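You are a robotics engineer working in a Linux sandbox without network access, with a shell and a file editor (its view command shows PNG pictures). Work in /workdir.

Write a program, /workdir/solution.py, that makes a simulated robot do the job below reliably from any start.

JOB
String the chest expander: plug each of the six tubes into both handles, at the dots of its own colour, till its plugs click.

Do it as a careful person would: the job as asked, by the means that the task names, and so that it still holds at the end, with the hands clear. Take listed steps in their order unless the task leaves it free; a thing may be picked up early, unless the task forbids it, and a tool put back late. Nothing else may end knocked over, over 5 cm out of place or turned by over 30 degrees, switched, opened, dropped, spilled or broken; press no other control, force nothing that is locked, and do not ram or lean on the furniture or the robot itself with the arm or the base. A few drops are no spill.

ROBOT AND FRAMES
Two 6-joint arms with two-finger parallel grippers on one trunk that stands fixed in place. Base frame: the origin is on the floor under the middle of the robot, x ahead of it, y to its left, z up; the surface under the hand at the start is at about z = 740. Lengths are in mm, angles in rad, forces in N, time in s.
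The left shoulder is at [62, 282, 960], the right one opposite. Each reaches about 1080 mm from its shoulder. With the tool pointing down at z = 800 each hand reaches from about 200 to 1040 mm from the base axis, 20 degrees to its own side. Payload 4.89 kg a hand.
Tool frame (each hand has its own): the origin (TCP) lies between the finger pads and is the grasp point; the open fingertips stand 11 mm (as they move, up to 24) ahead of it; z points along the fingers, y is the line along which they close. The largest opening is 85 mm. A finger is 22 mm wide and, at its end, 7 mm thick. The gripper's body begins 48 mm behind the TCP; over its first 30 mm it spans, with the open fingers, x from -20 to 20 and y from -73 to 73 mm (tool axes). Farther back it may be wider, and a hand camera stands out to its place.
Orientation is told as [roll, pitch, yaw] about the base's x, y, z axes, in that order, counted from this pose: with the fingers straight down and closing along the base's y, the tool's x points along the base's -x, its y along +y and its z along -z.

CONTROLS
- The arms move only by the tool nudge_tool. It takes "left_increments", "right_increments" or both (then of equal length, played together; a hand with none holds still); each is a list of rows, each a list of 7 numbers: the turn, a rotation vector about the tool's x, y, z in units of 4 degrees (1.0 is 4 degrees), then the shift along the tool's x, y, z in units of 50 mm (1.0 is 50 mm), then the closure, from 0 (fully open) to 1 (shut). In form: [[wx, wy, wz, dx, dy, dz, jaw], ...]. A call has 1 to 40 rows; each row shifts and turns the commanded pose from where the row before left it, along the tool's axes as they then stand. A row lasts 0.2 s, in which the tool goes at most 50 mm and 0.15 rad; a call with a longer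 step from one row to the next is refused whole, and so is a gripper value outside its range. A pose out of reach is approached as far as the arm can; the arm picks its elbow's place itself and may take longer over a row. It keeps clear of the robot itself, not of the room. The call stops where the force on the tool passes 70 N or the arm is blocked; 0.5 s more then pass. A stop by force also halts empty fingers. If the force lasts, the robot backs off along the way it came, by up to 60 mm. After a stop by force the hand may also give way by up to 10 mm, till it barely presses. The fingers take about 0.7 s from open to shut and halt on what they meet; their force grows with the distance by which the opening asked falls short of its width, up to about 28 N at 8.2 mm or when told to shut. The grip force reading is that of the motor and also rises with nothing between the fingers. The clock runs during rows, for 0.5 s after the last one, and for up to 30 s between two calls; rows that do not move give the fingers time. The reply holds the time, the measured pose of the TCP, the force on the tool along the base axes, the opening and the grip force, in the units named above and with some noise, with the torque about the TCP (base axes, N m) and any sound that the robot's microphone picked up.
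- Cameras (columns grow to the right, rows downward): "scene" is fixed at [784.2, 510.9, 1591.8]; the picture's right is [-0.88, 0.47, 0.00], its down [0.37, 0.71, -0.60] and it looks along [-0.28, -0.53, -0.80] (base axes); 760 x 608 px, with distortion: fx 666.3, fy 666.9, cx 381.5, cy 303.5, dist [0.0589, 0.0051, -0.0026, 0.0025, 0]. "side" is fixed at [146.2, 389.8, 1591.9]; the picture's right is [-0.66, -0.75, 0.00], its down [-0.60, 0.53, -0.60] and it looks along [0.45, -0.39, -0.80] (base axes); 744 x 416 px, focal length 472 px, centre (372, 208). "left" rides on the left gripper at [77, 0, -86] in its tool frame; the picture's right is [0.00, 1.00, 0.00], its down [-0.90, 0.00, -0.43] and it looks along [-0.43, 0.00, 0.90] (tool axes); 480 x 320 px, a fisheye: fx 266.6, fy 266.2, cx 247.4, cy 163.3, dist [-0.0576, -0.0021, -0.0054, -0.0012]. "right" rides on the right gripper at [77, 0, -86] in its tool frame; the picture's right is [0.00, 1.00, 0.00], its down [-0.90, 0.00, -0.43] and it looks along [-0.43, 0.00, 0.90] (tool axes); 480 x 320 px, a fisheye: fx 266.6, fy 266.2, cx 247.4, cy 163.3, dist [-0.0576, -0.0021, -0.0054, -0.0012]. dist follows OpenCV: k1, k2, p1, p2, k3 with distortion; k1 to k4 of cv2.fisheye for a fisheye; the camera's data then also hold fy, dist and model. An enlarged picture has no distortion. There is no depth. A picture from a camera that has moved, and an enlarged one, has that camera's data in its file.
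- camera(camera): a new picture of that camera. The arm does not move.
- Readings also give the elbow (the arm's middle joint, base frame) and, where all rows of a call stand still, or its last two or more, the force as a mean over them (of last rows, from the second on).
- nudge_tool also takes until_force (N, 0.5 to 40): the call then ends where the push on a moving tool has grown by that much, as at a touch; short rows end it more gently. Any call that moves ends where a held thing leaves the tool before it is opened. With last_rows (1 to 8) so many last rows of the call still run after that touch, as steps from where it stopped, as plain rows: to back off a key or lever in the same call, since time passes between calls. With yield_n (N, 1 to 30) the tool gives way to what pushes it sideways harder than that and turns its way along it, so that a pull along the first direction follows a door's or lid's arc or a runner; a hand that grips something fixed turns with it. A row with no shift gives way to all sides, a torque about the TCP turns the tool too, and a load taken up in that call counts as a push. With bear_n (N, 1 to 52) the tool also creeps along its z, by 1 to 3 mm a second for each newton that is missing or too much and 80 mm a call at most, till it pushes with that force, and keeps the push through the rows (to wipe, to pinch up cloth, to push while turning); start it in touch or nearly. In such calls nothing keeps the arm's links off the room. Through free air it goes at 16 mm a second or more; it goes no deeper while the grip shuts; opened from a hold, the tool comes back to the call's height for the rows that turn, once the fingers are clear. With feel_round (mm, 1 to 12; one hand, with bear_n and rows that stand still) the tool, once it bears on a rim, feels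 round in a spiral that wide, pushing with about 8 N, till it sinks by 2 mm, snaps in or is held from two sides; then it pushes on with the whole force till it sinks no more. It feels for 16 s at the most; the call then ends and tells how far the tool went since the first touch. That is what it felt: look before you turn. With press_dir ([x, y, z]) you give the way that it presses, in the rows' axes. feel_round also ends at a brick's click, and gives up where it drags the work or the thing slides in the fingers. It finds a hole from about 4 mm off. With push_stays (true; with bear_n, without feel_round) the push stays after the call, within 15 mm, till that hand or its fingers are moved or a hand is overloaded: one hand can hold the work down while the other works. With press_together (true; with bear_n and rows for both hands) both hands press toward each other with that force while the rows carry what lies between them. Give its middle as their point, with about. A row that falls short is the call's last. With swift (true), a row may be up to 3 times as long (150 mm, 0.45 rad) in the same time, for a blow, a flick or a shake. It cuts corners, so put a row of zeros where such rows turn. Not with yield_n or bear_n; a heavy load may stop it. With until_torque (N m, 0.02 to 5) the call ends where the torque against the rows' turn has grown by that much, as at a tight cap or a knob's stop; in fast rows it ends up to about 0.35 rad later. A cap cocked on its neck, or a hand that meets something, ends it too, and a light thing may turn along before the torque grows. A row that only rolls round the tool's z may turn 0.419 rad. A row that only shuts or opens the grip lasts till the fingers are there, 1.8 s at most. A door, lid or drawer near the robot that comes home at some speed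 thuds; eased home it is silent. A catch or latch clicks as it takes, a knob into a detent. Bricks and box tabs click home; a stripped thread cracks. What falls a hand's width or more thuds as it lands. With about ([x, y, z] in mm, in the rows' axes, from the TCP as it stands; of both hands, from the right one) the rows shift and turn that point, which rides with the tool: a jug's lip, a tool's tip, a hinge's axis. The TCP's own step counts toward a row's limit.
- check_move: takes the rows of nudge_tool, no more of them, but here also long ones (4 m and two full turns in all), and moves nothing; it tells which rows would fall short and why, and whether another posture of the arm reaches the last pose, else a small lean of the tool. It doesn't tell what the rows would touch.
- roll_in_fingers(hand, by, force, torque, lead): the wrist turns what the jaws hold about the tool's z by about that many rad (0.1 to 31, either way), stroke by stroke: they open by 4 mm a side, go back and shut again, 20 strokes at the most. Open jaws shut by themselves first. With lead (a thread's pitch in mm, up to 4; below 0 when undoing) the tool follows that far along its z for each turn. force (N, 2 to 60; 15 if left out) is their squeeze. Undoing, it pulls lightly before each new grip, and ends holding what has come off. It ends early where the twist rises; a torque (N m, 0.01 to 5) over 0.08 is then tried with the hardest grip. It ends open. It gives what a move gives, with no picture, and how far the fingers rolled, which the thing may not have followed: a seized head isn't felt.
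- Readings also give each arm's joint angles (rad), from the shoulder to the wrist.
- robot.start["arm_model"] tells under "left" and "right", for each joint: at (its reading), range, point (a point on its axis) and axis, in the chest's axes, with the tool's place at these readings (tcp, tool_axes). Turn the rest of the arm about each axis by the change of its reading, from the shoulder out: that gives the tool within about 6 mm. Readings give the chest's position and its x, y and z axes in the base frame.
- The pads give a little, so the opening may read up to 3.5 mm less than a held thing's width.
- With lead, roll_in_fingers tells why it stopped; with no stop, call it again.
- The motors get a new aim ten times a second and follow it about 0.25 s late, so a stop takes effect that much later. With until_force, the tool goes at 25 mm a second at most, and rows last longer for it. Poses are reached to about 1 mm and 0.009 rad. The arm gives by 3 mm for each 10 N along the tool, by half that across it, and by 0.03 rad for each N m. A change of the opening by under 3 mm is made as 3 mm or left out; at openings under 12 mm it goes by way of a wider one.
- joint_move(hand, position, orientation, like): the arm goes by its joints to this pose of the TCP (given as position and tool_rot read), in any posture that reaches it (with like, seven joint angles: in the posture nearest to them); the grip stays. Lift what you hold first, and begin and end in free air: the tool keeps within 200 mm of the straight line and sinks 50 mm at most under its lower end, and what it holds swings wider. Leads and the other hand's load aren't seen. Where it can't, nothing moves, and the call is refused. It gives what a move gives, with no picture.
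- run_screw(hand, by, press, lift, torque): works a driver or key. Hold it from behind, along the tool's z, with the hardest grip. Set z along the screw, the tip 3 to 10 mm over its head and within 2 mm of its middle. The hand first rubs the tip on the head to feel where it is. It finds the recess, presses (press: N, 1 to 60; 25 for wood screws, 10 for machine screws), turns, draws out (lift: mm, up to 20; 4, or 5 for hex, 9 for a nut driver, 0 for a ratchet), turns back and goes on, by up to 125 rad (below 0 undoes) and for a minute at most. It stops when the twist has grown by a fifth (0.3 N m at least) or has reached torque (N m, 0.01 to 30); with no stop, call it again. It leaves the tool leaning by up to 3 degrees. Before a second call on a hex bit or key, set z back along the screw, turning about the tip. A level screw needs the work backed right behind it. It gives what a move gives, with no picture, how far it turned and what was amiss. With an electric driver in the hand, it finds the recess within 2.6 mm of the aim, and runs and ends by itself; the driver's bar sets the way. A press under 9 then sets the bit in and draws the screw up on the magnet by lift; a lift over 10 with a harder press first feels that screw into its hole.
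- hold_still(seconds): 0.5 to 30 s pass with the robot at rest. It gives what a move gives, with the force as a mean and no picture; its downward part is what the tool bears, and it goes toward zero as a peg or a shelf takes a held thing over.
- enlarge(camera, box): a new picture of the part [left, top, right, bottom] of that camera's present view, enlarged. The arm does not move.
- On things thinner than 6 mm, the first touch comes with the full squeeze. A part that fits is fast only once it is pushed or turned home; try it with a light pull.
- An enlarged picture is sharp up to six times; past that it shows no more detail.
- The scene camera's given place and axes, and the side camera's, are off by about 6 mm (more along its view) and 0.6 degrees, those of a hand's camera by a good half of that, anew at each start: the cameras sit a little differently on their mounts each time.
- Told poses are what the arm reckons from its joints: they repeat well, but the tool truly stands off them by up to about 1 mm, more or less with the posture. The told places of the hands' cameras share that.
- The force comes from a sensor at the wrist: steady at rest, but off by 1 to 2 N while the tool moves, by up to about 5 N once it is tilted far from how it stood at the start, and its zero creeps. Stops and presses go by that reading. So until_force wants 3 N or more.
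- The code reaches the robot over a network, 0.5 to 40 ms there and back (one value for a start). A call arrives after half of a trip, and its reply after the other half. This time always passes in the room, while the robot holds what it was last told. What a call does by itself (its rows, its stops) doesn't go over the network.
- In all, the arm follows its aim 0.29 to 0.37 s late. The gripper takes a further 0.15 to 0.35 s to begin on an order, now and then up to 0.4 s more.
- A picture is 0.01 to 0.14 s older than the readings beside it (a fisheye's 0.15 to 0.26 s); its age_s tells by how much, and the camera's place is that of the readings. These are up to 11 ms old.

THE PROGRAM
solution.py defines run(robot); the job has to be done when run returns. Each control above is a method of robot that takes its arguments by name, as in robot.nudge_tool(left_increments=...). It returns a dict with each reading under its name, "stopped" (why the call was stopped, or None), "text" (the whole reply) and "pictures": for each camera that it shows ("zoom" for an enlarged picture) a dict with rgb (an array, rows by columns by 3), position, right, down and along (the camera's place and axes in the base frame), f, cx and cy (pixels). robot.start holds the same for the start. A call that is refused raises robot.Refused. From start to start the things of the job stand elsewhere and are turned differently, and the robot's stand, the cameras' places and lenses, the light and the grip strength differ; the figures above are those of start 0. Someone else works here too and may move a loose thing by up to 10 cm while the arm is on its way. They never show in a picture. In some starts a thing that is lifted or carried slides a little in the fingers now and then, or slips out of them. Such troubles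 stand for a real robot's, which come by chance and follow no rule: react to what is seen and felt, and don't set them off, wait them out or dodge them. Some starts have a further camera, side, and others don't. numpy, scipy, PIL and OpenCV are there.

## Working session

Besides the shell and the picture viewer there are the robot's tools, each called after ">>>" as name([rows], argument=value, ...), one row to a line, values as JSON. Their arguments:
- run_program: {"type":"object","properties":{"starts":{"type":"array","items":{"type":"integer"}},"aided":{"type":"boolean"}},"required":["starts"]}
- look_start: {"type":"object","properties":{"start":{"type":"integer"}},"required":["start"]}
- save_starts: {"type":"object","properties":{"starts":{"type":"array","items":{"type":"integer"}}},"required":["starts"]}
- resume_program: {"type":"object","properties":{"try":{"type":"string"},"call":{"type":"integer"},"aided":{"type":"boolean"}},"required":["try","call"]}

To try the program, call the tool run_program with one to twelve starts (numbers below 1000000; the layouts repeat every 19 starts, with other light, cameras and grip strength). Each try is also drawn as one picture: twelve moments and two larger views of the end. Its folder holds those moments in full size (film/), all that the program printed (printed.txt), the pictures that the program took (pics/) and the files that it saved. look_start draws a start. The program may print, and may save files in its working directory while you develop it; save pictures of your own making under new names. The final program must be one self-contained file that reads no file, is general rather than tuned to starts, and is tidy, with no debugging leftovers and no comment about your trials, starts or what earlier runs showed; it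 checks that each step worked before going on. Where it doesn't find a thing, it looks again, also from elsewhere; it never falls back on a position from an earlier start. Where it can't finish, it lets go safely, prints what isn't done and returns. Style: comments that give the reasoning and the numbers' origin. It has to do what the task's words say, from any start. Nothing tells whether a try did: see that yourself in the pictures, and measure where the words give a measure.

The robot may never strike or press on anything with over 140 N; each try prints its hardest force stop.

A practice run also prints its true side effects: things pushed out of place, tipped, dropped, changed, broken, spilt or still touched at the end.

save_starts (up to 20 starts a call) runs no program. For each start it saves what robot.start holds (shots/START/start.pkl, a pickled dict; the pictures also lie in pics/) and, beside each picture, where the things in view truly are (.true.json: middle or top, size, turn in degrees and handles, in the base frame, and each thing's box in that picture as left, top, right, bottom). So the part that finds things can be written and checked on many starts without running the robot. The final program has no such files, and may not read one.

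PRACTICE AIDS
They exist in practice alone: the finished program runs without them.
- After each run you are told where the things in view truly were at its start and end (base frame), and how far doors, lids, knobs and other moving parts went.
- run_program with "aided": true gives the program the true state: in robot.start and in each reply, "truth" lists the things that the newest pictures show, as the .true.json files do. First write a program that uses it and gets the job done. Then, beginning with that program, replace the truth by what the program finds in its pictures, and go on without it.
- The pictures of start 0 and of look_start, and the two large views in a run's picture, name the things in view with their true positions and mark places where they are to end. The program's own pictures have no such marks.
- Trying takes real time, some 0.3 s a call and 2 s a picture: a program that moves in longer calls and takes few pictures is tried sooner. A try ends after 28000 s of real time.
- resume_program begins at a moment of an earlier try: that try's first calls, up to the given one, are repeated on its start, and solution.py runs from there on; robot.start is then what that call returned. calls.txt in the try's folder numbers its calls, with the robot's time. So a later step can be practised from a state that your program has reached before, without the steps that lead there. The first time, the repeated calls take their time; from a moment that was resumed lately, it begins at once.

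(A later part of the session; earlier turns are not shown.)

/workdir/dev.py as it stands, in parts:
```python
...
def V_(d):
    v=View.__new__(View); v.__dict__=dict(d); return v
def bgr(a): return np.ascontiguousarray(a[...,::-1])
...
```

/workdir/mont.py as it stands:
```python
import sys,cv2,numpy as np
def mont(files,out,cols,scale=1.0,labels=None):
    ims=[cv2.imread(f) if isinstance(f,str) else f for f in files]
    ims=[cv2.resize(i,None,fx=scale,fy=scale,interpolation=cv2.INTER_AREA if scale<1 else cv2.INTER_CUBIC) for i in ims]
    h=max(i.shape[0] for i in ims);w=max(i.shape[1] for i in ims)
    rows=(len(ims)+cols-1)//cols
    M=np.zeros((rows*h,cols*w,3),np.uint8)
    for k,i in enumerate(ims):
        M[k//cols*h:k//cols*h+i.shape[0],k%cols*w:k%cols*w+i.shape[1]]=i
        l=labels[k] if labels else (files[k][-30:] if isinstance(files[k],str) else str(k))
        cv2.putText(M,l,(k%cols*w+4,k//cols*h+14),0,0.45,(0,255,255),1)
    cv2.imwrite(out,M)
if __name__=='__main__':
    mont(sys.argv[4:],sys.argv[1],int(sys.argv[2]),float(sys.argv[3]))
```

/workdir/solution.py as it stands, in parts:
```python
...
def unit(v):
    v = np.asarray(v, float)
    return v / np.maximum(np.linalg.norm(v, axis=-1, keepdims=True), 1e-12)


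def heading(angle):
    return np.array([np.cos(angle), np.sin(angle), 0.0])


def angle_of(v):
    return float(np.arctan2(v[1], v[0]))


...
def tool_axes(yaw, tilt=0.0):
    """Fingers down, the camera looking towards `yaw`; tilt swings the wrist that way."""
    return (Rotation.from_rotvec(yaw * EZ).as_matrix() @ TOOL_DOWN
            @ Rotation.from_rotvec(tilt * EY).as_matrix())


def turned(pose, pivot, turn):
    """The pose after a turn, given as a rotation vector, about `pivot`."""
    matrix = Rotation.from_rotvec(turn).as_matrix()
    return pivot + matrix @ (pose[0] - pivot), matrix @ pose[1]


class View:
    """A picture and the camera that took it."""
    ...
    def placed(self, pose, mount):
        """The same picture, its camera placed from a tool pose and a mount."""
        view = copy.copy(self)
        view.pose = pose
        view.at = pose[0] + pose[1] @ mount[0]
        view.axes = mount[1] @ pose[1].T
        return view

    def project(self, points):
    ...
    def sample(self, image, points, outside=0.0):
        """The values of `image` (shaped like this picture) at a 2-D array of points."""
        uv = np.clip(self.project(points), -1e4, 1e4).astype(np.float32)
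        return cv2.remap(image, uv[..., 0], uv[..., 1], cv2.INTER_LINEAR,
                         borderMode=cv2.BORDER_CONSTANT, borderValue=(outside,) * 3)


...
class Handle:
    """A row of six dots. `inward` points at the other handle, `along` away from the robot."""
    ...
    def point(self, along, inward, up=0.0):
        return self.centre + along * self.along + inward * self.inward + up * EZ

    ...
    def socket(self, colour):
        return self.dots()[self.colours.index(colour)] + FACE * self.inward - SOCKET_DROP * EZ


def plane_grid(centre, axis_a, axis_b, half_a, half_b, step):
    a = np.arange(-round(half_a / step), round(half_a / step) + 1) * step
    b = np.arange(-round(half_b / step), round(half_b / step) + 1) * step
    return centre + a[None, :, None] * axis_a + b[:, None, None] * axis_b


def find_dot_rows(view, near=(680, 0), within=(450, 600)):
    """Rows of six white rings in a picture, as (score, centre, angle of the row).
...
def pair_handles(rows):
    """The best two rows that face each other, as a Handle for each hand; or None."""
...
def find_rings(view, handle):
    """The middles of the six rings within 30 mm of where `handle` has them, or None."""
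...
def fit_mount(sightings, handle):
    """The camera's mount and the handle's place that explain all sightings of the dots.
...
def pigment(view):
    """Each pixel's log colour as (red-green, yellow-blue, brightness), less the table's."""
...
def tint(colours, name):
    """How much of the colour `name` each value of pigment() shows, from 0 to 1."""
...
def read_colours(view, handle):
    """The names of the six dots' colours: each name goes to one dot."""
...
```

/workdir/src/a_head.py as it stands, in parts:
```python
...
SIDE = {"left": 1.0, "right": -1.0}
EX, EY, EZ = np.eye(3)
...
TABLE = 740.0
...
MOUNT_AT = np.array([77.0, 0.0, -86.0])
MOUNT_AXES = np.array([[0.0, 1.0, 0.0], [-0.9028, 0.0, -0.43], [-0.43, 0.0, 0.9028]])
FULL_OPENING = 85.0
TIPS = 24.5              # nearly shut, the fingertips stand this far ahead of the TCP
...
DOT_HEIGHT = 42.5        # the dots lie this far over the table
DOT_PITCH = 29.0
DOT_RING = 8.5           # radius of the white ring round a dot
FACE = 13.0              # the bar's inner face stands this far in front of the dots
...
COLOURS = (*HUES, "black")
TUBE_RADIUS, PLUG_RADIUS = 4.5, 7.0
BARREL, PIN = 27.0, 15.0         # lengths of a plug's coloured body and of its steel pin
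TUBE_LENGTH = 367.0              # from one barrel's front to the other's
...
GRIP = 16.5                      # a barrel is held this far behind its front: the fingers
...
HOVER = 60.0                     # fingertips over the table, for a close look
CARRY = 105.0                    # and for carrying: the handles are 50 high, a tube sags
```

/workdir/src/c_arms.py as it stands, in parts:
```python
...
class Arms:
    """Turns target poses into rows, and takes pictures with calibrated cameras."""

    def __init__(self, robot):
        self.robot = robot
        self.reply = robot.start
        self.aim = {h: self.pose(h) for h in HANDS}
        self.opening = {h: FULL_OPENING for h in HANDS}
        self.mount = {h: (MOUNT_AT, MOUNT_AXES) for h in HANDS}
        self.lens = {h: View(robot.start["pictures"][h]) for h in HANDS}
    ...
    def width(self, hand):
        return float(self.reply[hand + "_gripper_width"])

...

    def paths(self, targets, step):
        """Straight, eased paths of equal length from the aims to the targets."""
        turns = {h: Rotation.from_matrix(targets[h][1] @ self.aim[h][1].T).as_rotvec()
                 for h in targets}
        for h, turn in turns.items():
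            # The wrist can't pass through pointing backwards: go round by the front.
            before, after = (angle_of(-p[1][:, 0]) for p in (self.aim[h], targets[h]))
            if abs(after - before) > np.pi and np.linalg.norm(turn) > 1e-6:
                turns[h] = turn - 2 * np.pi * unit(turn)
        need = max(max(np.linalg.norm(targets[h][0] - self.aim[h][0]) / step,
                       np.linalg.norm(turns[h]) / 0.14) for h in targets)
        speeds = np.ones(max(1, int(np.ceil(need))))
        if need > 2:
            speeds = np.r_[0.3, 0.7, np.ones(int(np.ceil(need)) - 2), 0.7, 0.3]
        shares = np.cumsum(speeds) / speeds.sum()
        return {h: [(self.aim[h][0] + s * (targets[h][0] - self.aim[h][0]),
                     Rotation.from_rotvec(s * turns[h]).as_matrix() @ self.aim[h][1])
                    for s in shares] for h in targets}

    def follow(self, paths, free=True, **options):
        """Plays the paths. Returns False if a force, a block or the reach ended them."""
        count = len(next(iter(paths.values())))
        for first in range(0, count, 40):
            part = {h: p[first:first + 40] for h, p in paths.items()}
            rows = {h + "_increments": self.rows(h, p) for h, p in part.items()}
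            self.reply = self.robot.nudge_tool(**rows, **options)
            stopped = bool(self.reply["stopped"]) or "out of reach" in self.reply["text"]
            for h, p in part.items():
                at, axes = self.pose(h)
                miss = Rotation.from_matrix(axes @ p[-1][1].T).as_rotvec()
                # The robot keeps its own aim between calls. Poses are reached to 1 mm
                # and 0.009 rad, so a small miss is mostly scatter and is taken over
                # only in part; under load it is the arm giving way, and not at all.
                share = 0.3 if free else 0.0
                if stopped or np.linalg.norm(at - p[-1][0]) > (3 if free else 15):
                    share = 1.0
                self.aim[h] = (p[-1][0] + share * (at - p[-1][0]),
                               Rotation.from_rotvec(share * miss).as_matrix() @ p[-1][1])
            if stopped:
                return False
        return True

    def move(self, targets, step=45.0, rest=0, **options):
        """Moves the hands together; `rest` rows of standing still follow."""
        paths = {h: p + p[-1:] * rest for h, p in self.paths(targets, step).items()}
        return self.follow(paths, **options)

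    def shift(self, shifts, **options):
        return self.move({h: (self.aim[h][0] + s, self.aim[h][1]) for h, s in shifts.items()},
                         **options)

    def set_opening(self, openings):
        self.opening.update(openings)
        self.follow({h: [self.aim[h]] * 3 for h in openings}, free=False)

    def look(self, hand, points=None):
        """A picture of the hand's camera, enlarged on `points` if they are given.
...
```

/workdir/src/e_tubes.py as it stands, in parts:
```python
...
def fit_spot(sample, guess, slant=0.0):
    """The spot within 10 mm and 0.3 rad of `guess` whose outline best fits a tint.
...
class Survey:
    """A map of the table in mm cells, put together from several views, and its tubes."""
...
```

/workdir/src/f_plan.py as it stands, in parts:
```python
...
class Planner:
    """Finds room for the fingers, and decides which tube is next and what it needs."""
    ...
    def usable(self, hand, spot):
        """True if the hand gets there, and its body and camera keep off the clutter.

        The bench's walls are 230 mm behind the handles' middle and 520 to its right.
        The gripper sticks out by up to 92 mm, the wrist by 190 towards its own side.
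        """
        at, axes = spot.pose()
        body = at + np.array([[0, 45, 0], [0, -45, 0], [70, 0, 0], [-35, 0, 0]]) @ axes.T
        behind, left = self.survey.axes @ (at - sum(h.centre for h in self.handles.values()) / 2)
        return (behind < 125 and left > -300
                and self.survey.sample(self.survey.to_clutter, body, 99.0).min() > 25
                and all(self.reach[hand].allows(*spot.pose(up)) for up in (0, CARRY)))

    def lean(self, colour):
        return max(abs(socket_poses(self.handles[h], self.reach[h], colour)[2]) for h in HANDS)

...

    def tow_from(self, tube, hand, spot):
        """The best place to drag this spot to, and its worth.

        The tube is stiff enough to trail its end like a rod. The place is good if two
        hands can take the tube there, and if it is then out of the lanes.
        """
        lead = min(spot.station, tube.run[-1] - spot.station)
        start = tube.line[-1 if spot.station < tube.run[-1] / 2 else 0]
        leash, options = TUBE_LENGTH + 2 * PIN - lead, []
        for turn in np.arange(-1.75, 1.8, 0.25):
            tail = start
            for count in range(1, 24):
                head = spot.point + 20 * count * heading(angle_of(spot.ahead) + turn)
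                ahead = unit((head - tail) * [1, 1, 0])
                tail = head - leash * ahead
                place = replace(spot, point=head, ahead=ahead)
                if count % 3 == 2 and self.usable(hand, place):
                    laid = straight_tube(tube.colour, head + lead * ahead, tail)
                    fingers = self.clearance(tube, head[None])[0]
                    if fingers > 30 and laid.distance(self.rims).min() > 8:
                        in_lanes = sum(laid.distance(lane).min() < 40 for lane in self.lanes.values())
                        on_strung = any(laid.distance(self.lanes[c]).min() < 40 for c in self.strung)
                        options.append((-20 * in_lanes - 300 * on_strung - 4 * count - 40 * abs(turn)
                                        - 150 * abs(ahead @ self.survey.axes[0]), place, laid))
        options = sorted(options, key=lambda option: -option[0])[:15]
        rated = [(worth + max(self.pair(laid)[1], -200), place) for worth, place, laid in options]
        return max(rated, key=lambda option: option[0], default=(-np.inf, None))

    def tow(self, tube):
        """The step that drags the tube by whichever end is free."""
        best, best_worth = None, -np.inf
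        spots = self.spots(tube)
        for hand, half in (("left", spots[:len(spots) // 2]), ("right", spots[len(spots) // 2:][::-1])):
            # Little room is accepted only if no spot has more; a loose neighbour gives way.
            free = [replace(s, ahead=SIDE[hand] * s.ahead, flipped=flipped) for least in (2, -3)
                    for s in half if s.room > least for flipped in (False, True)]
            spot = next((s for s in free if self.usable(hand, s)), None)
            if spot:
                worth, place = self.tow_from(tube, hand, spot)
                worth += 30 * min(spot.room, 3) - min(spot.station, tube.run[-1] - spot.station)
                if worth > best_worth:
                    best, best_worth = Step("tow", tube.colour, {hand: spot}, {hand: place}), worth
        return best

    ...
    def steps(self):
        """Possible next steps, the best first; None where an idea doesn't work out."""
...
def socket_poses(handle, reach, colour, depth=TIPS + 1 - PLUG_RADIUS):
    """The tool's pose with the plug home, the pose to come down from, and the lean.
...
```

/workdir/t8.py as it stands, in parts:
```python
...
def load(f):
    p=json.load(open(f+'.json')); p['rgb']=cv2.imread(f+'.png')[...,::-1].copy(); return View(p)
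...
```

```bash
cd /workdir && python3 - <<'E'
p='src/c_arms.py'; s=open(p).read()
a=s.index("    def paths(self, targets, step):"); b=s.index("    def follow(")
s=s[:a]+'''    def paths(self, targets, step):
        """Straight, eased paths of equal length from the aims to the targets."""
        yaws, tilts = {}, {}
        for h, (_, axes) in targets.items():
            # The wrist can't pass through pointing backwards, so it turns by the front.
            yaws[h] = angle_of(-axes[:, 0]) - angle_of(-self.aim[h][1][:, 0])
            tilts[h] = Rotation.from_matrix(
                self.aim[h][1].T @ Rotation.from_rotvec(-yaws[h] * EZ).as_matrix() @ axes).as_rotvec()
        need = max(max(math.dist(targets[h][0], self.aim[h][0]) / step,
                       (abs(yaws[h]) + np.linalg.norm(tilts[h])) / 0.14) for h in targets)
        speeds = np.ones(max(1, math.ceil(need)))
        if need > 2 and step > 5:
            speeds = np.r_[0.3, 0.7, speeds[2:], 0.7, 0.3]
            speeds = np.r_[speeds[:2], 1.0, speeds[2:]] if speeds.sum() < need else speeds
        return {h: [(self.aim[h][0] + s * (targets[h][0] - self.aim[h][0]),
                     Rotation.from_rotvec(s * yaws[h] * EZ).as_matrix() @ self.aim[h][1]
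                     @ Rotation.from_rotvec(s * tilts[h]).as_matrix())
                    for s in np.cumsum(speeds) / speeds.sum()] for h in targets}

    def possible(self, paths):
        """Asks the robot if it could go through these poses, clear of itself."""
        reply = self.robot.check_move(**{h + "_increments": self.rows(h, p) for h, p in paths.items()})
        return "fall short" not in reply["text"]

'''+s[b:]
s=s.replace("            speeds = np.r_[speeds[:2], 1.0, speeds[2:]] if speeds.sum() < need else speeds\n","")
s=s.replace('''    def set_opening(self, openings):''','''    def carry(self, targets, step=35.0):
        """A move in which two hands swing round each other instead of cutting the corner."""
        paths = self.paths(targets, step)
        if len(paths) == 2:
            before, after = (math.dist(p["left"][0], p["right"][0]) for p in (self.aim, targets))
            for k, span in enumerate(np.linspace(before, after, len(paths["left"]) + 1)[1:]):
                chord = paths["left"][k][0] - paths["right"][k][0]
                more = max(span - np.linalg.norm(chord), 0) / 2 * unit(chord)
                for h in HANDS:
                    paths[h][k] = (paths[h][k][0] + SIDE[h] * more, paths[h][k][1])
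        return self.follow(paths)

    def touch(self, hand, depth):
        """Lowers the hand by up to `depth`; the TCP's height at a touch, else None."""
        if self.shift({hand: -depth * EZ}, step=1.0, until_force=5, free=False):
            return None
        return self.pose(hand)[0][2]

    def set_opening(self, openings):''')
open(p,'w').write(s)
p='src/f_plan.py'; s=open(p).read()
s=s.replace("        return (behind < 125 and left > -300\n","        return (behind < 125 and left > -300 and abs(angle_of(-axes[:, 0])) < 2.55\n")
open(p,'w').write(s)
E
cat > src/g_job.py <<'E'


# ---------------------------------------------------------------- the job

class Job:
    def __init__(self, robot):
        self.robot, self.arms = robot, Arms(robot)
        self.handles, self.planner = None, None
        self.strung, self.failures = set(), Counter()
        self.held = {}     # for each hand that grips: its spot
        self.depth = {}    # and how far ahead of the TCP the plug's axis lies

    # Getting to know the bench

    def find_handles(self):
        rows = [row for picture in self.robot.start["pictures"].values()
                for row in find_dot_rows(View(picture))]
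        for x, y in ((600, 150), (680, 300), (480, 300)):
            if pair_handles(rows):
                break
            self.arms.move({h: (np.array([x, SIDE[h] * y, 1080.0]), tool_axes(0)) for h in HANDS}, rest=2)
            views = [self.arms.look(h) for h in HANDS]
            views.append(View(self.robot.camera(camera="scene")["pictures"]["scene"]))
            rows += [row for view in views for row in find_dot_rows(view)]
        self.handles = pair_handles(rows)
        return self.handles is not None

    def facing(self, hand):
        return angle_of(-self.handles[hand].inward)

    def camera_pose(self, hand, yaw, tilt, distance):
        """A pose whose camera looks at this hand's handle, leaned into reach."""
        target, reach = self.handles[hand].centre, self.arms.reach[hand]
        axes = tool_axes(self.facing(hand) + SIDE[hand] * yaw, tilt)
        pose = (target - axes @ (MOUNT_AXES[2] * distance + MOUNT_AT), axes)
        about = unit(np.cross(EZ, target - reach.shoulder))
        return turned(pose, target, (reach.lean(*pose, target, about, 25) or 0) * about)

    def calibrate(self):
        """Finds each camera's true mount, its handle's true place and the dots' colours."""
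        arms, sightings, misses = self.arms, {h: [] for h in HANDS}, {}
        for count, (yaw, tilt, distance) in enumerate(CALIBRATION_POSES):
            if count >= 5 and all(len(sightings[h]) >= 5 for h in HANDS):
                break
            arms.move({h: self.camera_pose(h, yaw, tilt, distance) for h in HANDS}, rest=2)
            for h, handle in self.handles.items():
                # The first picture takes in much table: it is the colours' white balance,
                # and a far camera may have put the handle 35 mm off.
                along, inward = (115, (-40, 40)) if sightings[h] else (150, (-60, 160))
                view = arms.look(h, [handle.point(a, b) for a in (-along, along) for b in inward])
                rows = [] if sightings[h] else find_dot_rows(view, handle.centre, (170, 170))
                if rows:
                    handle = Handle(rows[0][1], heading(rows[0][2] - SIDE[h] * np.pi / 2))
                rings = find_rings(view, handle)
                if rings is not None:
                    sightings[h].append((view, view.project(rings)))
                    arms.mount[h], self.handles[h], misses[h] = fit_mount(sightings[h], handle)
        if any(len(sightings[h]) < 3 or misses[h] > 0.6 for h in HANDS):
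            return False
        for h, handle in self.handles.items():
            view = sightings[h][0][0]
            handle.colours = read_colours(view.placed(view.pose, arms.mount[h]), handle)
        return True

    def feel_handles(self):
        """Takes each bar's height by touch: the told heights are off by up to 1.3 mm."""
        arms = self.arms
        arms.opening = {h: 0.0 for h in HANDS}
        for height in (50, 6):
            arms.move({h: (handle.point(-2 * DOT_PITCH, 0, TIPS + height), tool_axes(self.facing(h)))
                       for h, handle in self.handles.items()}, step=45 if height > 6 else 20)
        for h, handle in self.handles.items():
            touched = arms.touch(h, 12)
            if touched is not None and abs(touched - TIPS + DOT_RAISE - handle.centre[2]) < 3:
                handle.centre[2] = touched - TIPS + DOT_RAISE
        arms.shift({h: 60 * EZ for h in HANDS})

    def bench(self, ahead, left, up):
        """A point measured from the table between the handles."""
        left_handle, right_handle = self.handles["left"], self.handles["right"]
        along = unit(left_handle.along + right_handle.along)
        middle = np.r_[(left_handle.centre + right_handle.centre)[:2] / 2, TABLE]
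        return middle + ahead * along + left * np.cross(EZ, along) + up * EZ

    def standby(self, hand):
        return self.bench(-380, SIDE[hand] * 260, 400), tool_axes(self.facing(hand))

    def survey(self, ahead, left):
        """Maps the table round this point, each hand's camera taking its own half."""
        self.arms.opening = {h: FULL_OPENING for h in HANDS}
        axes = {h: tool_axes(self.facing(h), 0.12) for h in HANDS}
        self.arms.move({h: (self.bench(ahead, left + SIDE[h] * 145, 520) - axes[h] @ MOUNT_AT, axes[h])
                        for h in HANDS}, rest=2)
        views = [self.arms.look(h, [self.bench(ahead + a, left + SIDE[h] * b, 0)
                                    for a in (-10 * half, 380 * half) for b in (0, 400)])
                 for h in HANDS for half in (-1, 1)]
        survey = Survey(views, self.bench(ahead, left, 0),
                        self.bench(1, 0, 0) - self.bench(0, 0, 0), self.handles)
        self.planner = Planner(survey, self.handles, self.arms.reach, self.strung)

    # Picking up and putting down

    def refind(self, hand, colour, spot):
        """The spot as a close look shows it, or None if the tube isn't there any more."""
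        spot = replace(spot, point=np.r_[spot.point[:2], TABLE + spot.thickness / 2])
        view = self.arms.look(hand, plane_grid(spot.point, EX, EY, 50, 50, 50).reshape(-1, 3))
        image, sight = tint(pigment(view), colour), spot.point - view.at
        spot = fit_spot(lambda points: view.sample(image, points), spot, sight @ spot.ahead / sight[2])
        return spot if spot.score > 0.65 else None

    def lost(self):
        """The hands whose fingers no longer stand as far apart as their spot is thick."""
        return [h for h, spot in self.held.items()
                if not -5 < self.arms.width(h) - spot.thickness < 2]

    def grasp(self, step):
        """Grips the step's spots and lifts the tube. False if that didn't work."""
        arms = self.arms
        for h, spot in step.spots.items():
            arms.opening[h] = spot.thickness + 6 + np.clip(2 * spot.room - 4, 0, 6)
        if not arms.move({h: step.spots[h].pose(HOVER) if h in step.spots else self.standby(h)
                          for h in HANDS}, rest=2):
            return False
        spots = {h: self.refind(h, step.colour, spot) for h, spot in step.spots.items()}
        if not (all(spots.values())
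                and arms.move({h: spot.pose(28) for h, spot in spots.items()}, step=20)
                and arms.move({h: spot.pose(3) for h, spot in spots.items()}, step=5, until_force=6)):
            return False
        # Touching the table makes sure that no finger stands on a tube, and tells how deep
        # the plug will sit in the fingers. These grow by up to 0.8 mm as they shut.
        for h in spots:
            touched = arms.touch(h, 7)
            if touched is None:
                return False
            arms.move({h: (np.r_[arms.aim[h][0][:2], touched + 1.3], arms.aim[h][1])}, rest=1)
            shorter = 13.5 * (arms.width(h) / FULL_OPENING) ** 2.4
            self.depth[h] = arms.pose(h)[0][2] - touched + TIPS - shorter - PLUG_RADIUS
        self.held = spots
        arms.set_opening({h: 0.0 for h in spots})
        if self.lost():
            self.release()
            return False
        height = CARRY if len(spots) == 2 else HOVER
        return arms.move({h: spot.pose(height) for h, spot in spots.items()}, step=25) and not self.lost()

    def release(self, more=8.0):
        """Opens by `more` mm and draws back along the fingers."""
        arms, held, self.held = self.arms, self.held, {}
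        arms.set_opening({h: spot.thickness + more for h, spot in held.items()})
        for distance, step in ((25, 8), (55, 30)):
            arms.shift({h: -distance * arms.aim[h][1][:, 2] for h in held}, step=step)

    def put_down(self, places):
        """Takes the held spots to these places and lets go. False if a hand loses its hold."""
        arms = self.arms
        # One hand comes down while it still pulls, which keeps the tube straight.
        height = CARRY if len(places) == 2 else 30
        arms.carry({h: place.pose(height) for h, place in places.items()})
        if self.lost():
            return False
        arms.move({h: place.pose(25) for h, place in places.items()}, step=25)
        arms.move({h: place.pose(2.5) for h, place in places.items()}, step=5, until_force=6)
        self.release()
        return True

    def set_aside(self, colour):
        """Puts down whatever is still held after a step went wrong."""
        arms = self.arms
        while self.held:
            tips = [arms.pose(h)[0] + (PIN + GRIP) * unit(arms.pose(h)[0] - arms.pose(other)[0])
                    for h, other in (HANDS, HANDS[::-1])]
            lost = self.lost()
            self.held = {h: spot for h, spot in self.held.items() if h not in lost}
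            tube, places = self.planner.loose[colour], None
            if len(self.held) == 2:
                places = self.planner.places(tube, self.held)
            elif self.held:
                (hand, spot), = self.held.items()
                at, axes = arms.pose(hand)
                spot = replace(spot, point=np.r_[at[:2], spot.point[2]],
                               ahead=unit(axes[:, 0] * [1, 1, 0]) * (1 if spot.flipped else -1))
                tail = spot.point - TUBE_LENGTH * spot.ahead
                place = self.planner.tow_from(tube, hand, spot, tail)[1]
                places = place and {hand: place}
                other = HANDS[hand == "left"]
                arms.shift({other: 60 * EZ})
                arms.move({other: self.standby(other)})
            if self.held:
                self.put_down(places or self.held)

    # Plugging in

    def gap(self, hand, home):
        """How far the TCP still is from where the plug would be home."""
        return (self.arms.pose(hand)[0] - home[0]) @ self.handles[hand].inward

    def push(self, hand, home, gap, **options):
        """Moves the plug along its socket's axis; returns the force that it then pushes with."""
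        inward = self.handles[hand].inward
        self.arms.move({hand: (home[0] + gap * inward, home[1])}, step=2.0, free=False, **options)
        return self.arms.force(hand) @ inward

    def string(self, colour):
        arms = self.arms
        poses = {h: socket_poses(self.handles[h], arms.reach[h], colour, self.depth[h]) for h in HANDS}
        home = {h: poses[h][0] for h in HANDS}
        if not arms.carry({h: poses[h][1] for h in HANDS}) or self.lost():
            return False
        ready = {h: (home[h][0] + (PIN + 5) * self.handles[h].inward, home[h][1]) for h in HANDS}
        if not (arms.move({h: (at - 25 * axes[:, 2], axes) for h, (at, axes) in ready.items()}, step=25)
                and arms.move(ready, step=5, until_force=8) and arms.move(ready, rest=2)):
            return False
        self.in_hand(colour, 'ready')
        for h in HANDS:
            for gap in range(16, 6, -2):
                force = self.push(h, home[h], gap)
                self.note(h, home[h], force)
                if force > 9 and self.gap(h, home[h]) > PIN - 3:
                    self.in_hand(colour, 'miss')
                    arms.move(ready, step=4, free=False)
                    arms.move({h: poses[h][1] for h in HANDS}, step=25)
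                    return False
        for h in HANDS:
            for gap in np.arange(6, -12, -1.5):
                force = self.push(h, home[h], gap)
                self.note(h, home[h], force)
                if arms.reply.get("heard") or self.gap(h, home[h]) < -3.5:
                    break
            self.push(h, home[h], self.gap(h, home[h]))
        self.in_hand(colour, 'home')
        self.release(4.5)
        self.strung.add(colour)
        return True

    # The whole

    def choose(self):
        """The best step that hasn't failed too often and that the arms can do."""
        for step in self.planner.steps():
            if step and self.failures[step.kind, step.colour] < 2:
                poses = {h: [spot.pose(HOVER), spot.pose()]
                         + ([step.places[h].pose(CARRY), step.places[h].pose()] if step.places else [])
                         for h, spot in step.spots.items()}
                count = len(next(iter(poses.values())))
                if self.arms.possible({h: poses.get(h, [self.standby(h)] * count) for h in HANDS}):
                    return step
        return None

    def work(self):
        for _ in range(30):
            if len(self.strung) == len(COLOURS):
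                break
            self.survey(-190, 20)
            step = self.choose()
            if step is None:
                break
            done = self.grasp(step) and (self.put_down(step.places) if step.places else self.string(step.colour))
            self.report(step, done)
            if done:
                for kind in ("string", "park", "tow"):
                    self.failures[kind, step.colour] = 0
            else:
                self.failures[step.kind, step.colour] += 1
                self.set_aside(step.colour)
                self.arms.shift({h: 60 * EZ for h in step.spots})


def run(robot):
    job = Job(robot)
    if job.find_handles() and job.calibrate():
        job.feel_handles()
        job.work()
        job.survey(-190, 20)
E
python3 - <<'E'
p='/workdir/src/f_plan.py'; s=open(p).read()
s=s.replace("def tow_from(self, tube, hand, spot):","def tow_from(self, tube, hand, spot, start):")
s=s.replace('''        start = tube.line[-1 if spot.station < tube.run[-1] / 2 else 0]
''','')
s=s.replace("self.tow_from(tube, hand, spot)","self.tow_from(tube, hand, spot, tube.line[-1 if hand == \"left\" else 0])")
s=s.replace('"""The best place to drag this spot to, and its worth.','"""The best place to drag this spot to while the far end lies at `start`, and its worth.')
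open(p,'w').write(s)
p='/workdir/src/a_head.py'; s=open(p).read()
s=s.replace("DOT_PITCH = 29.0\n","DOT_RAISE = 1.0          # and this far over the top of their bar\nDOT_PITCH = 29.0\n")
s+='''
# Yaw, tilt and distance of the calibration pictures. Turning and tilting the hand tells
# an error of the mount from one of the handle's place. The last three are spares.
CALIBRATION_POSES = ((0, 0, 300), (0, -0.35, 200), (0.7, 0, 200), (-1.4, 0, 200), (0, 0.2, 200),
                     (-0.7, -0.2, 240), (0.4, -0.2, 260), (-1.1, 0.15, 220))
'''
open(p,'w').write(s)
E
cat > dbg.py <<'E'

import pickle
LOG=dict(hand=[],push=[],surveys=[],refind=[])
def _in_hand(self,colour,tag):
    for h in self.held:
        at,ax=self.arms.pose(h)
        v=self.arms.look(h,[at+ax@np.array([a,b,18.]) for a in (-45,22) for b in (-15,15)])
        LOG['hand'].append(dict(colour=colour,tag=tag,hand=h,view=v.__dict__,mount=self.arms.mount[h],depth=self.depth[h],socket=self.handles[h].socket(colour),inward=self.handles[h].inward,width=self.arms.width(h),t=self.arms.reply['t']))
Job.in_hand=_in_hand
def _note(self,h,home,f):
    LOG['push'].append((len(self.strung),h,self.gap(h,home),f,self.arms.force(h),self.arms.reply.get('heard'),self.arms.reply['stopped'],self.arms.reply[h+'_grip_force']))
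Job.note=_note
_g=Job.grasp
def _grasp(self,step):
    r=_g(self,step)
    if r and step.kind=='string':
        self.arms.shift({h:0*EZ for h in self.held},rest=1); self.in_hand(step.colour,'lift')
    return r
Job.grasp=_grasp
_r=Job.refind
def _refind(self,h,c,spot):
    r=_r(self,h,c,spot); LOG['refind'].append((h,c,spot.__dict__,r and r.__dict__))
    if r is None: print('[refind',h,c,']',end=' ')
    return r
Job.refind=_refind
def _report(self,step,done):
    print(f"{step.kind[0]}:{step.colour[:3]}"+('' if done else f"FAIL(t={self.arms.reply['t']},{self.arms.reply['stopped']},w={[self.arms.width(h) for h in HANDS]})"),end=' ')
Job.report=_report
_f=Arms.follow
def _follow(self,paths,free=True,**o):
    r=_f(self,paths,free,**o)
    if not r and 'until_force' not in o: print('[stop',self.reply['t'],self.reply['stopped'],[k for k in self.reply if 'reach' in k],']',end=' ')
    if self.reply.get('heard') not in (None,'snap'): print('[heard',self.reply['t'],self.reply['heard'],']',end=' ')
    return r
Arms.follow=_follow
_S=Survey.__init__
def _Sinit(self,views,centre,along,handles):
    LOG['surveys'].append(([v.__dict__ for v in views],centre,along,{h:x.__dict__ for h,x in handles.items()})); _S(self,views,centre,along,handles)
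Survey.__init__=_Sinit
_run=run
def run(robot):
    try: _run(robot)
    finally: pickle.dump(LOG,open('log.pkl','wb'))
E
cat src/[a-z]_*.py dbg.py > solution.py; python3 -c "import solution"; df -h /workdir | tail -1
```

```text
/dev/vda        252G  1.9G   80G   3% /
```

>>> run_program(starts=[0,1,5])

```text
start 0: the program ran to its end; ended at 471 s after 447 calls; force stops 0; side effects: none; picture: runs/010_start0/film.png
truly, at the start (base frame, mm): yellow tube middle [605.0, 48.0, 745.0]; yellow plug middle [575.0, 222.0, 747.0], turned -171.0 degrees; yellow plug middle [632.0, -126.0, 747.0], turned 7.0 degrees; red tube middle [480.0, 2.0, 745.0]; red plug middle [457.0, 177.0, 747.0], turned -172.0 degrees; red plug middle [504.0, -173.0, 747.0], turned 8.0 degrees; green tube middle [713.0, -49.0, 749.0]; green plug middle [692.0, 125.0, 747.0], turned -177.0 degrees; green plug middle [766.0, -216.0, 747.0], turned 13.0 degrees; blue tube middle [560.0, -48.0, 745.0]; blue plug middle [559.0, 129.0, 747.0], turned 0.0 degrees; blue plug middle [559.0, -225.0, 747.0], turned -180.0 degrees; purple tube middle [690.0, -157.0, 745.0]; purple plug middle [744.0, 11.0, 747.0], turned 166.0 degrees; purple plug middle [638.0, -326.0, 747.0], turned -14.0 degrees; black tube middle [639.0, -1.0, 754.0]
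truly, at the end (base frame, mm): yellow tube middle [737.0, -70.0, 756.0]; yellow plug middle [740.0, 104.0, 770.0], turned 140.0 degrees; yellow plug middle [740.0, -244.0, 770.0], turned 24.0 degrees; red tube middle [772.0, -70.0, 757.0]; red plug middle [769.0, 104.0, 770.0], turned 151.0 degrees; red plug middle [769.0, -244.0, 770.0], turned 23.0 degrees; green tube middle [791.0, -70.0, 761.0]; green plug middle [798.0, 103.0, 770.0], turned 2.0 degrees; green plug middle [798.0, -244.0, 770.0], turned 179.0 degrees; blue tube middle [835.0, -70.0, 759.0]; blue plug middle [827.0, 104.0, 770.0], turned 4.0 degrees; blue plug middle [827.0, -244.0, 770.0], turned 177.0 degrees; purple tube middle [856.0, -71.0, 756.0]; purple plug middle [856.0, 103.0, 770.0], turned 171.0 degrees; purple plug middle [855.0, -244.0, 770.0], turned 3.0 degrees; black tube middle [885.0, -70.0, 756.0]
s:bluFAIL(t=47.1,None,w=[25.6, 26.6]) s:blu p:bla s:bla p:gre s:pur s:gre s:red s:yel

start 1: the program ran to its end; ended at 484 s after 454 calls; force stops 0; side effects: none; picture: runs/010_start1/film.png
truly, at the start (base frame, mm): yellow tube middle [630.0, 73.0, 750.0]; yellow plug middle [719.0, 225.0, 747.0], turned -29.0 degrees; yellow plug middle [538.0, -76.0, 749.0], turned -174.0 degrees; red tube middle [573.0, -122.0, 748.0]; red plug middle [550.0, 53.0, 747.0], turned -170.0 degrees; red plug middle [594.0, -297.0, 747.0], turned 5.0 degrees; green tube middle [821.0, -15.0, 745.0]; green plug middle [791.0, 159.0, 747.0], turned 10.0 degrees; green plug middle [850.0, -189.0, 747.0], turned -170.0 degrees; blue tube middle [598.0, 27.0, 745.0]; blue plug middle [658.0, 194.0, 747.0], turned 161.0 degrees; blue plug middle [540.0, -139.0,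 747.0], turned -15.0 degrees; purple tube middle [752.0, -18.0, 745.0]; purple plug middle [747.0, 158.0, 747.0], turned -171.0 degrees; purple plug middle [759.0, -194.0, 747.0], turned 0.0 degrees; black tube middle [674.0, -131.0, 745.0]
truly, at the end (base frame, mm): yellow tube middle [839.0, -70.0, 756.0]; yellow plug middle [839.0, 103.0, 770.0], turned 0.0 degrees; yellow plug middle [840.0, -243.0, 770.0], turned 177.0 degrees; red tube middle [870.0, -70.0, 760.0]; red plug middle [868.0, 104.0, 770.0], turned 180.0 degrees; red plug middle [869.0, -243.0, 770.0], turned -1.0 degrees; green tube middle [896.0, -69.0, 757.0]; green plug middle [898.0, 105.0, 770.0], turned 23.0 degrees; green plug middle [898.0, -243.0, 770.0], turned 155.0 degrees; blue tube middle [922.0, -70.0, 756.0]; blue plug middle [926.0, 103.0, 770.0], turned 6.0 degrees; blue plug middle [927.0, -243.0, 770.0], turned 8.0 degrees; purple tube middle [955.0, -70.0, 756.0]; purple plug middle [956.0, 104.0, 770.0], turned 6.0 degrees; purple plug middle [956.0, -243.0, 770.0], turned 172.0 degrees; black tube middle [983.0, -70.0, 758.0]
s:bla s:pur p:gre s:gre t:yel p:red s:blu s:red s:yel

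start 5: the program ran to its end; ended at 635 s after 579 calls; force stops 0; side effects: none; picture: runs/010_start5/film.png
truly, at the start (base frame, mm): yellow tube middle [622.0, -74.0, 745.0]; yellow plug middle [624.0, 103.0, 747.0], turned -174.0 degrees; yellow plug middle [620.0, -251.0, 747.0], turned -2.0 degrees; red tube middle [460.0, -38.0, 745.0]; red plug middle [506.0, 132.0, 747.0], turned 165.0 degrees; red plug middle [415.0, -209.0, 747.0], turned -15.0 degrees; green tube middle [724.0, -2.0, 745.0]; green plug middle [699.0, 173.0, 747.0], turned -35.0 degrees; green plug middle [749.0, -176.0, 747.0], turned 8.0 degrees; blue tube middle [553.0, -111.0, 745.0]; blue plug middle [552.0, 66.0, 747.0], turned -179.0 degrees; blue plug middle [554.0, -287.0, 747.0], turned -1.0 degrees; purple tube middle [712.0, -173.0, 748.0]; purple plug middle [767.0, -6.0, 747.0], turned -178.0 degrees; purple plug middle [668.0, -344.0, 747.0], turned -11.0 degrees; black tube middle [592.0, -142.0, 745.0]
truly, at the end (base frame, mm): yellow tube middle [739.0, -120.0, 756.0]; yellow plug middle [739.0, 54.0, 770.0], turned 148.0 degrees; yellow plug middle [739.0, -294.0, 770.0], turned 22.0 degrees; red tube middle [770.0, -119.0, 754.0]; red plug middle [769.0, 50.0, 780.0], turned 97.0 degrees; red plug middle [768.0, -293.0, 770.0], turned 6.0 degrees; green tube middle [795.0, -120.0, 757.0]; green plug middle [798.0, 54.0, 770.0], turned 176.0 degrees; green plug middle [797.0, -294.0, 770.0], turned 3.0 degrees; blue tube middle [824.0, -120.0, 756.0]; blue plug middle [827.0, 53.0, 770.0], turned 85.0 degrees; blue plug middle [827.0, -293.0, 770.0], turned 122.0 degrees; purple tube middle [852.0, -120.0, 756.0]; purple plug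 middle [856.0, 53.0, 770.0], turned 52.0 degrees; purple plug middle [855.0, -293.0, 770.0], turned 62.0 degrees; black tube middle [883.0, -120.0, 757.0]
s:bla s:purFAIL(t=132.6,None,w=[13.2, 13.2]) [stop 169.4 stopped in row 9 (left hand): the held thing left the tool; the commanded pose is now the measured one [] ] [heard 169.4 thud ] s:purFAIL(t=169.4,stopped in row 9 (left hand): the held thing left the tool; the commanded pose is now the measured one,w=[0.0, 13.2]) t:gre s:greFAIL(t=252.3,None,w=[13.7, 13.7]) s:gre s:red p:yel s:yel t:pur s:pur s:blu
```

```bash
cd /workdir && cat > t15.py <<'E'
from dev import *
run_=sys.argv[1]
L=pickle.load(open(f'runs/{run_}/log.pkl','rb'))
seq=[];last=None
for n,h,gap,f,F,heard,st,gf in L['push']:
    if (n,h)!=last: seq.append(f'\n{n}{h[0]} g{gf:.0f}'); last=(n,h)
    seq.append(f'{gap:.1f}:{f:.0f}'+('*' if heard else ''))
print(' '.join(seq[:int(sys.argv[2]) if len(sys.argv)>2 else None]))
ims=[];lab=[]
for d in L['hand']:
    v=V_(d['view']); at,ax=v.pose
    g=plane_grid(at+ax@np.array([-10,0,d['depth']]),ax[:,1],ax[:,0],14,42,.25)
    im=bgr(np.clip(v.sample(v.rgb,g)*1.4,0,255).astype(np.uint8))
    for x in (-GRIP-PIN,-GRIP,BARREL-GRIP): im[int((x+52)*4),::4]=(0,255,255)
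    ims.append(im); lab.append(f"{d['hand'][0]} {d['tag']} {d['t']:.0f}")
mont(ims,'v/a.png',16,1,lab)
E
python3 t15.py 010_start5; python3 t15.py 010_start0 60; python3 t15.py 010_start5 >/dev/null
```

```text
0l g37 16.3:-0 14.0:1 12.8:2 11.2:4 10.5:6 
0r g36 16.4:-0 13.5:0 12.1:1 10.7:3 10.0:6 
0l g37 7.4:5 6.6:6 6.2:7 5.2:10 4.7:12 4.5:14 4.1:16 3.5:19 -0.0:15* 
0r g37 9.2:9 7.1:5 5.9:7 5.6:9 5.3:11 4.8:13 4.1:16 3.6:18 3.2:21 -0.6:16* 
1l g37 16.2:0 14.0:0 13.8:5 13.7:9 16.0:0 14.0:0 11.7:1 10.8:3 8.3:4 
1r g36 15.6:-0 14.4:-0 13.1:4 13.0:8 12.9:13 
1l g37 16.6:-0 14.7:0 12.3:0 10.7:1 9.8:4 
1r g37 15.7:-0 14.4:-0 11.7:-0 10.7:2 10.6:5 
1l g37 7.4:4 6.2:5 5.8:6 4.9:9 4.4:11 3.4:13 1.2:13 0.2:13* 
1r g37 9.0:7 8.3:9 5.2:5 4.9:7 4.3:10 4.1:12 3.3:16 3.1:18 2.4:22 -0.8:15* 
2l g36 16.4:0 15.7:3 15.3:8 12.1:5 10.3:7 
2r g37 15.7:-1 13.2:-0 11.9:0 10.9:3 9.9:6 
2l g37 8.9:7 7.5:8 6.6:9 4.9:9 4.2:10 4.1:13 3.8:18 3.3:20 2.9:23 2.1:25 1.2:28 0.6:29 
2r g37 9.6:9 6.9:7 5.8:9 5.5:10 5.1:14 4.8:15 4.1:18 3.8:20 3.2:23 0.2:20* 
3l g37 15.5:-0 14.3:-0 12.7:2 11.6:5 9.7:5 
3r g37 15.8:-1 14.3:-1 12.3:-1 11.1:2 9.3:4 
3l g37 7.2:6 6.1:6 5.6:8 5.0:11 4.3:14 3.8:16 3.3:19 1.5:17 -0.3:16* 
3r g37 8.4:6 6.5:4 5.2:5 4.7:6 4.2:8 3.5:11 2.9:13 0.4:12 -0.8:12* 
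4l g36 16.2:-1 13.6:-1 12.1:1 10.5:3 10.0:5 
4r g37 16.2:-1 14.4:-1 12.0:-1 11.6:2 9.9:4 
4l g37 6.6:4 6.0:4 5.3:7 4.7:8 4.3:12 3.7:14 3.2:16 0.3:12* 
4r g37 9.2:7 6.9:4 6.0:5 5.4:8 4.9:10 4.4:13 3.9:16 3.2:17 0.4:15* 
5l g37 16.0:-1 13.8:-1 12.7:1 11.9:5 9.3:4 
5r g37 15.3:-1 13.9:-0 11.4:-0 10.1:2 8.6:3 
5l g37 6.9:4 5.7:4 4.6:7 4.3:8 3.7:10 3.0:12 1.5:12 0.0:12* 
5r g37 7.0:3 5.2:4 4.1:5 3.4:7 2.8:9 2.0:10 1.6:12 0.5:12 -1.0:12*

0l g28 16.4:-0 13.6:-0 12.1:-0 10.3:3 9.4:5 
0r g28 16.0:-1 14.4:-0 12.0:1 11.4:3 9.5:4 
0l g28 7.6:4 5.8:6 5.1:8 4.6:10 3.7:13 3.3:14 1.7:14 -0.2:15* 
0r g27 7.2:4 6.1:3 5.3:5 4.7:7 3.7:10 3.5:10 2.5:11 0.4:12 -0.5:12* 
1l g27 15.7:-0 13.4:0 12.7:2 11.1:4 10.0:6 
1r g28 16.5:-1 14.1:-0 12.5:-0 10.9:2 9.7:4 
1l g28 7.5:4 6.4:6 6.0:8 5.0:10 4.2:12 3.4:12 1.4:12* 
1r g28 7.2:4 6.5:4 5.4:6 5.0:7 4.4:9 3.5:12 2.4:12 0.6:12*
```

View /workdir/v/a.png

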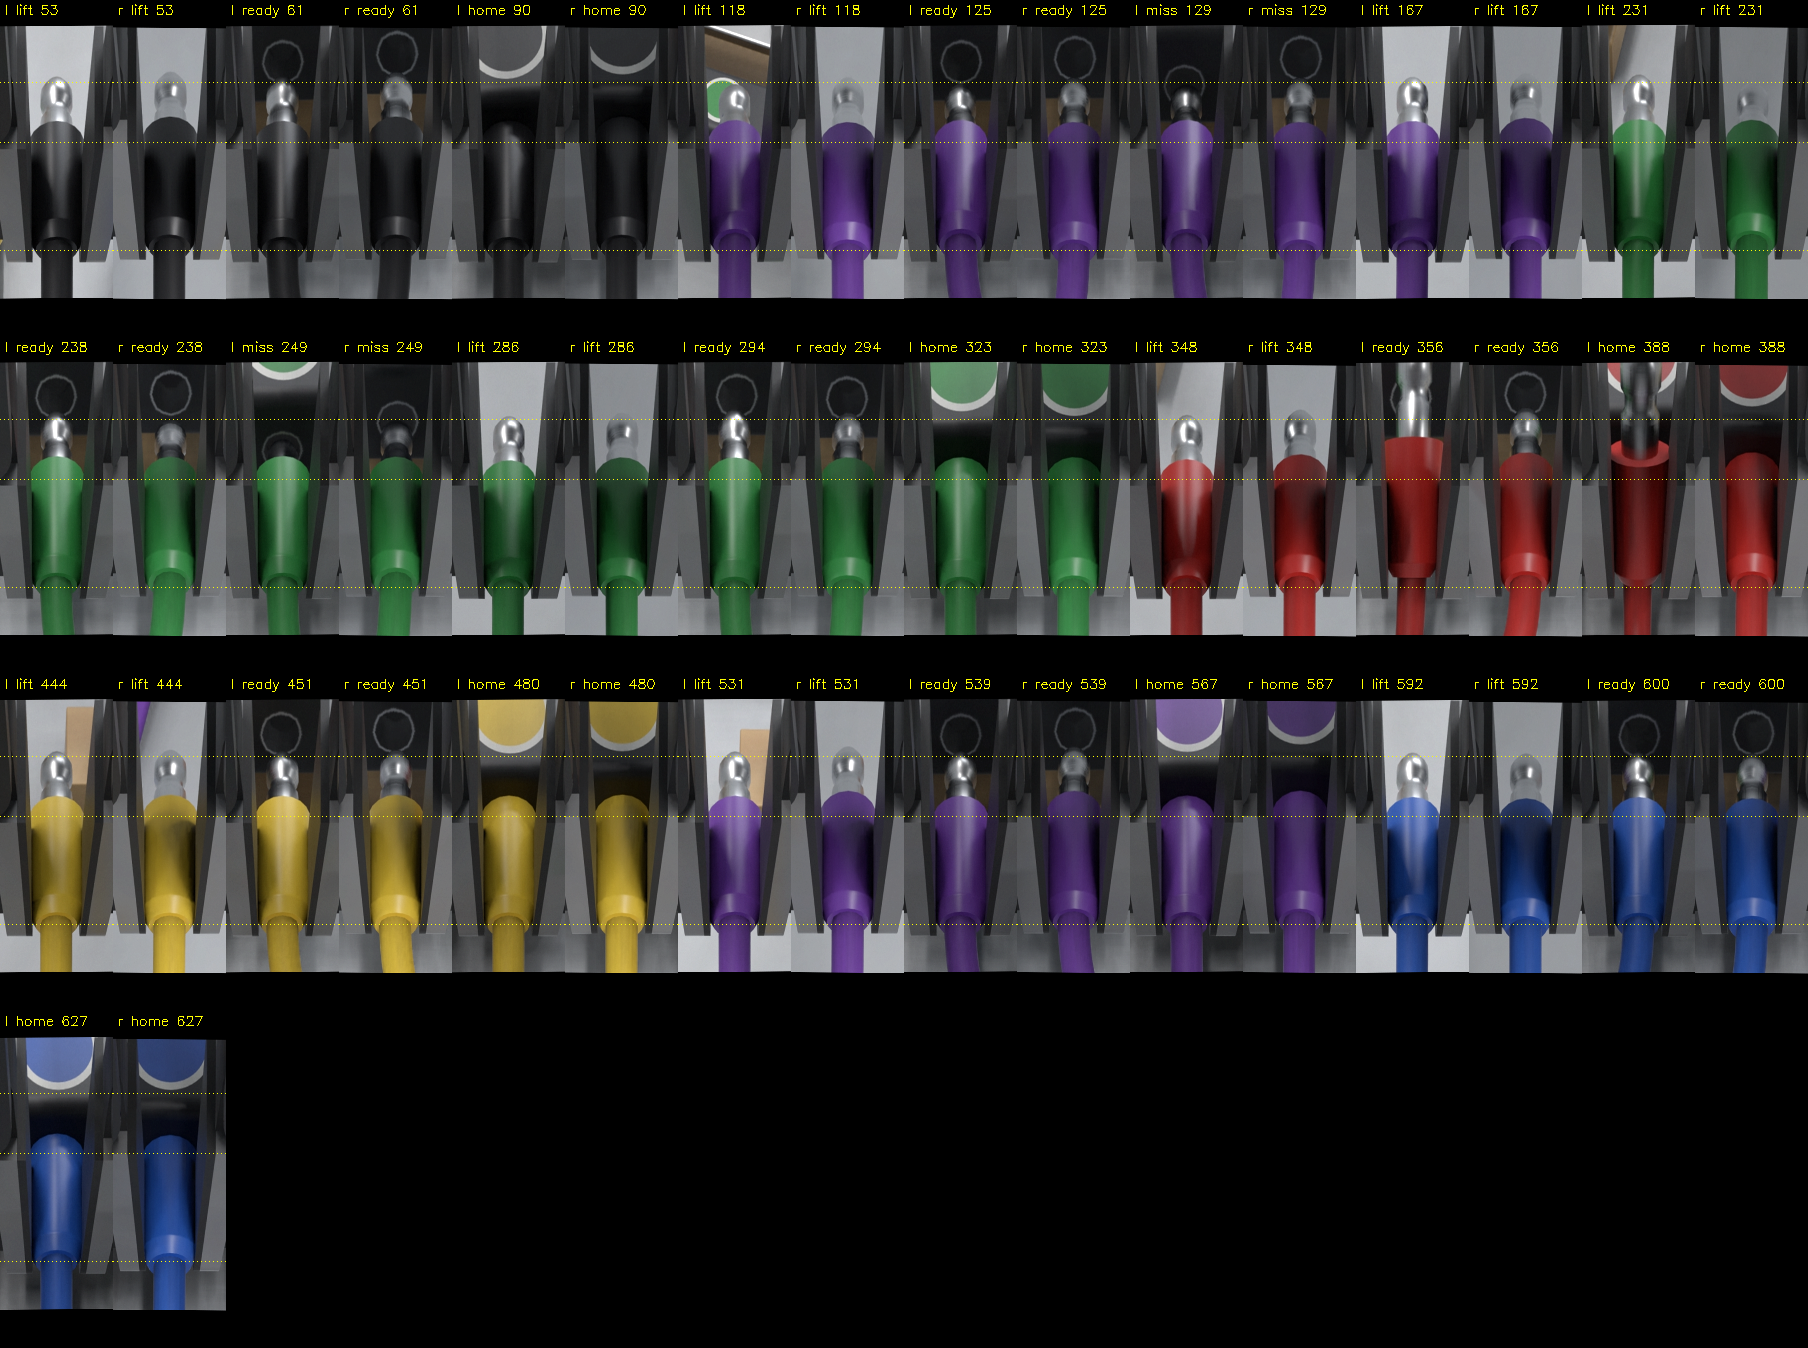

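```bash
cd /workdir && cat > t16.py <<'E'
from dev import *
for run_ in sys.argv[1:]:
    L=pickle.load(open(f'runs/{run_}/log.pkl','rb'))
    G={}
    for n,h,gap,f,F,heard,st,gf in L['push']: G.setdefault((h,n),[]).append((gap,f,F))
    for h in HANDS:
        txt=''
        for n in range(6):
            rows=G.get((h,n),[]); z=[F for g,f,F in rows if abs(f)<1.2]; m=[F for g,f,F in rows if 4<g<7.5]
            if z and m: d=np.mean(m,0)-np.mean(z,0); txt+=f' ({d[0]:4.1f},{d[2]:4.1f})'
        print(run_,h[0],txt, np.array([d['depth'] for d in L['hand'] if d['hand']==h and d['tag']=='ready']).round(1), L['hand'][HANDS.index(h)]['socket'][2].round(1))
L=pickle.load(open('runs/010_start5/log.pkl','rb'))
for n,h,gap,f,F,heard,st,gf in L['push']:
    if n==1 and gap>12.5 and f>3: print(h,round(gap,1),F)
E
python3 t16.py 010_start0 010_start1 010_start5
```

```text
010_start0 l  (-0.3, 1.5) ( 1.4, 2.5) (-0.1, 2.0) ( 0.5, 1.9) ( 0.6, 1.5) ( 0.3, 1.7) [17.9 17.7 17.5 17.4 17.8 17.7] 769.1
010_start0 r  ( 0.8, 2.1) ( 1.0, 1.5) ( 0.1, 0.2) (-0.0, 1.9) (-0.0, 2.5) (-0.5, 2.0) [17.8 17.7 18.2 18.  17.8 17.7] 768.5
010_start1 l  ( 1.1, 1.8) ( 1.2, 0.7) ( 0.8, 2.0) ( 1.3, 0.9) ( 0.2, 3.8) ( 0.5, 2.5) [17.4 17.7 17.9 17.7 17.5 17.7] 770.0
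010_start1 r  (-0.6, 1.3) ( 0.3, 3.2) ( 0.4, 2.7) (-0.1, 1.9) ( 0.5, 2.3) ( 0.6, 1.8) [17.7 17.7 17.6 17.6 17.6 17.7] 770.0
010_start5 l  ( 0.7, 1.7) ( 0.2, 0.5) (-0.3, 3.4) (-1.1, 2.2) (-0.1, 2.2) ( 0.6, 3.0) [17.6 17.7 17.8 17.8 17.7 17.7 17.8 17.5] 770.1
010_start5 r  ( 0.8, 1.4) ( 1.1, 2.2) ( 2.1, 2.1) ( 1.8,-0.4) ( 1.1, 1.5) ( 1.3, 2.1) [17.8 18.  17.9 18.  17.7 17.8 17.9 17.7] 769.6
left 13.8 [-0.3 -4.6 -0.2]
left 13.7 [ 1.2 -9.5 -1.3]
right 13.1 [-0.6  3.5 -0.1]
right 13.0 [-0.3  8.2  0.3]
right 12.9 [ 2.1 13.1 -0.4]
```

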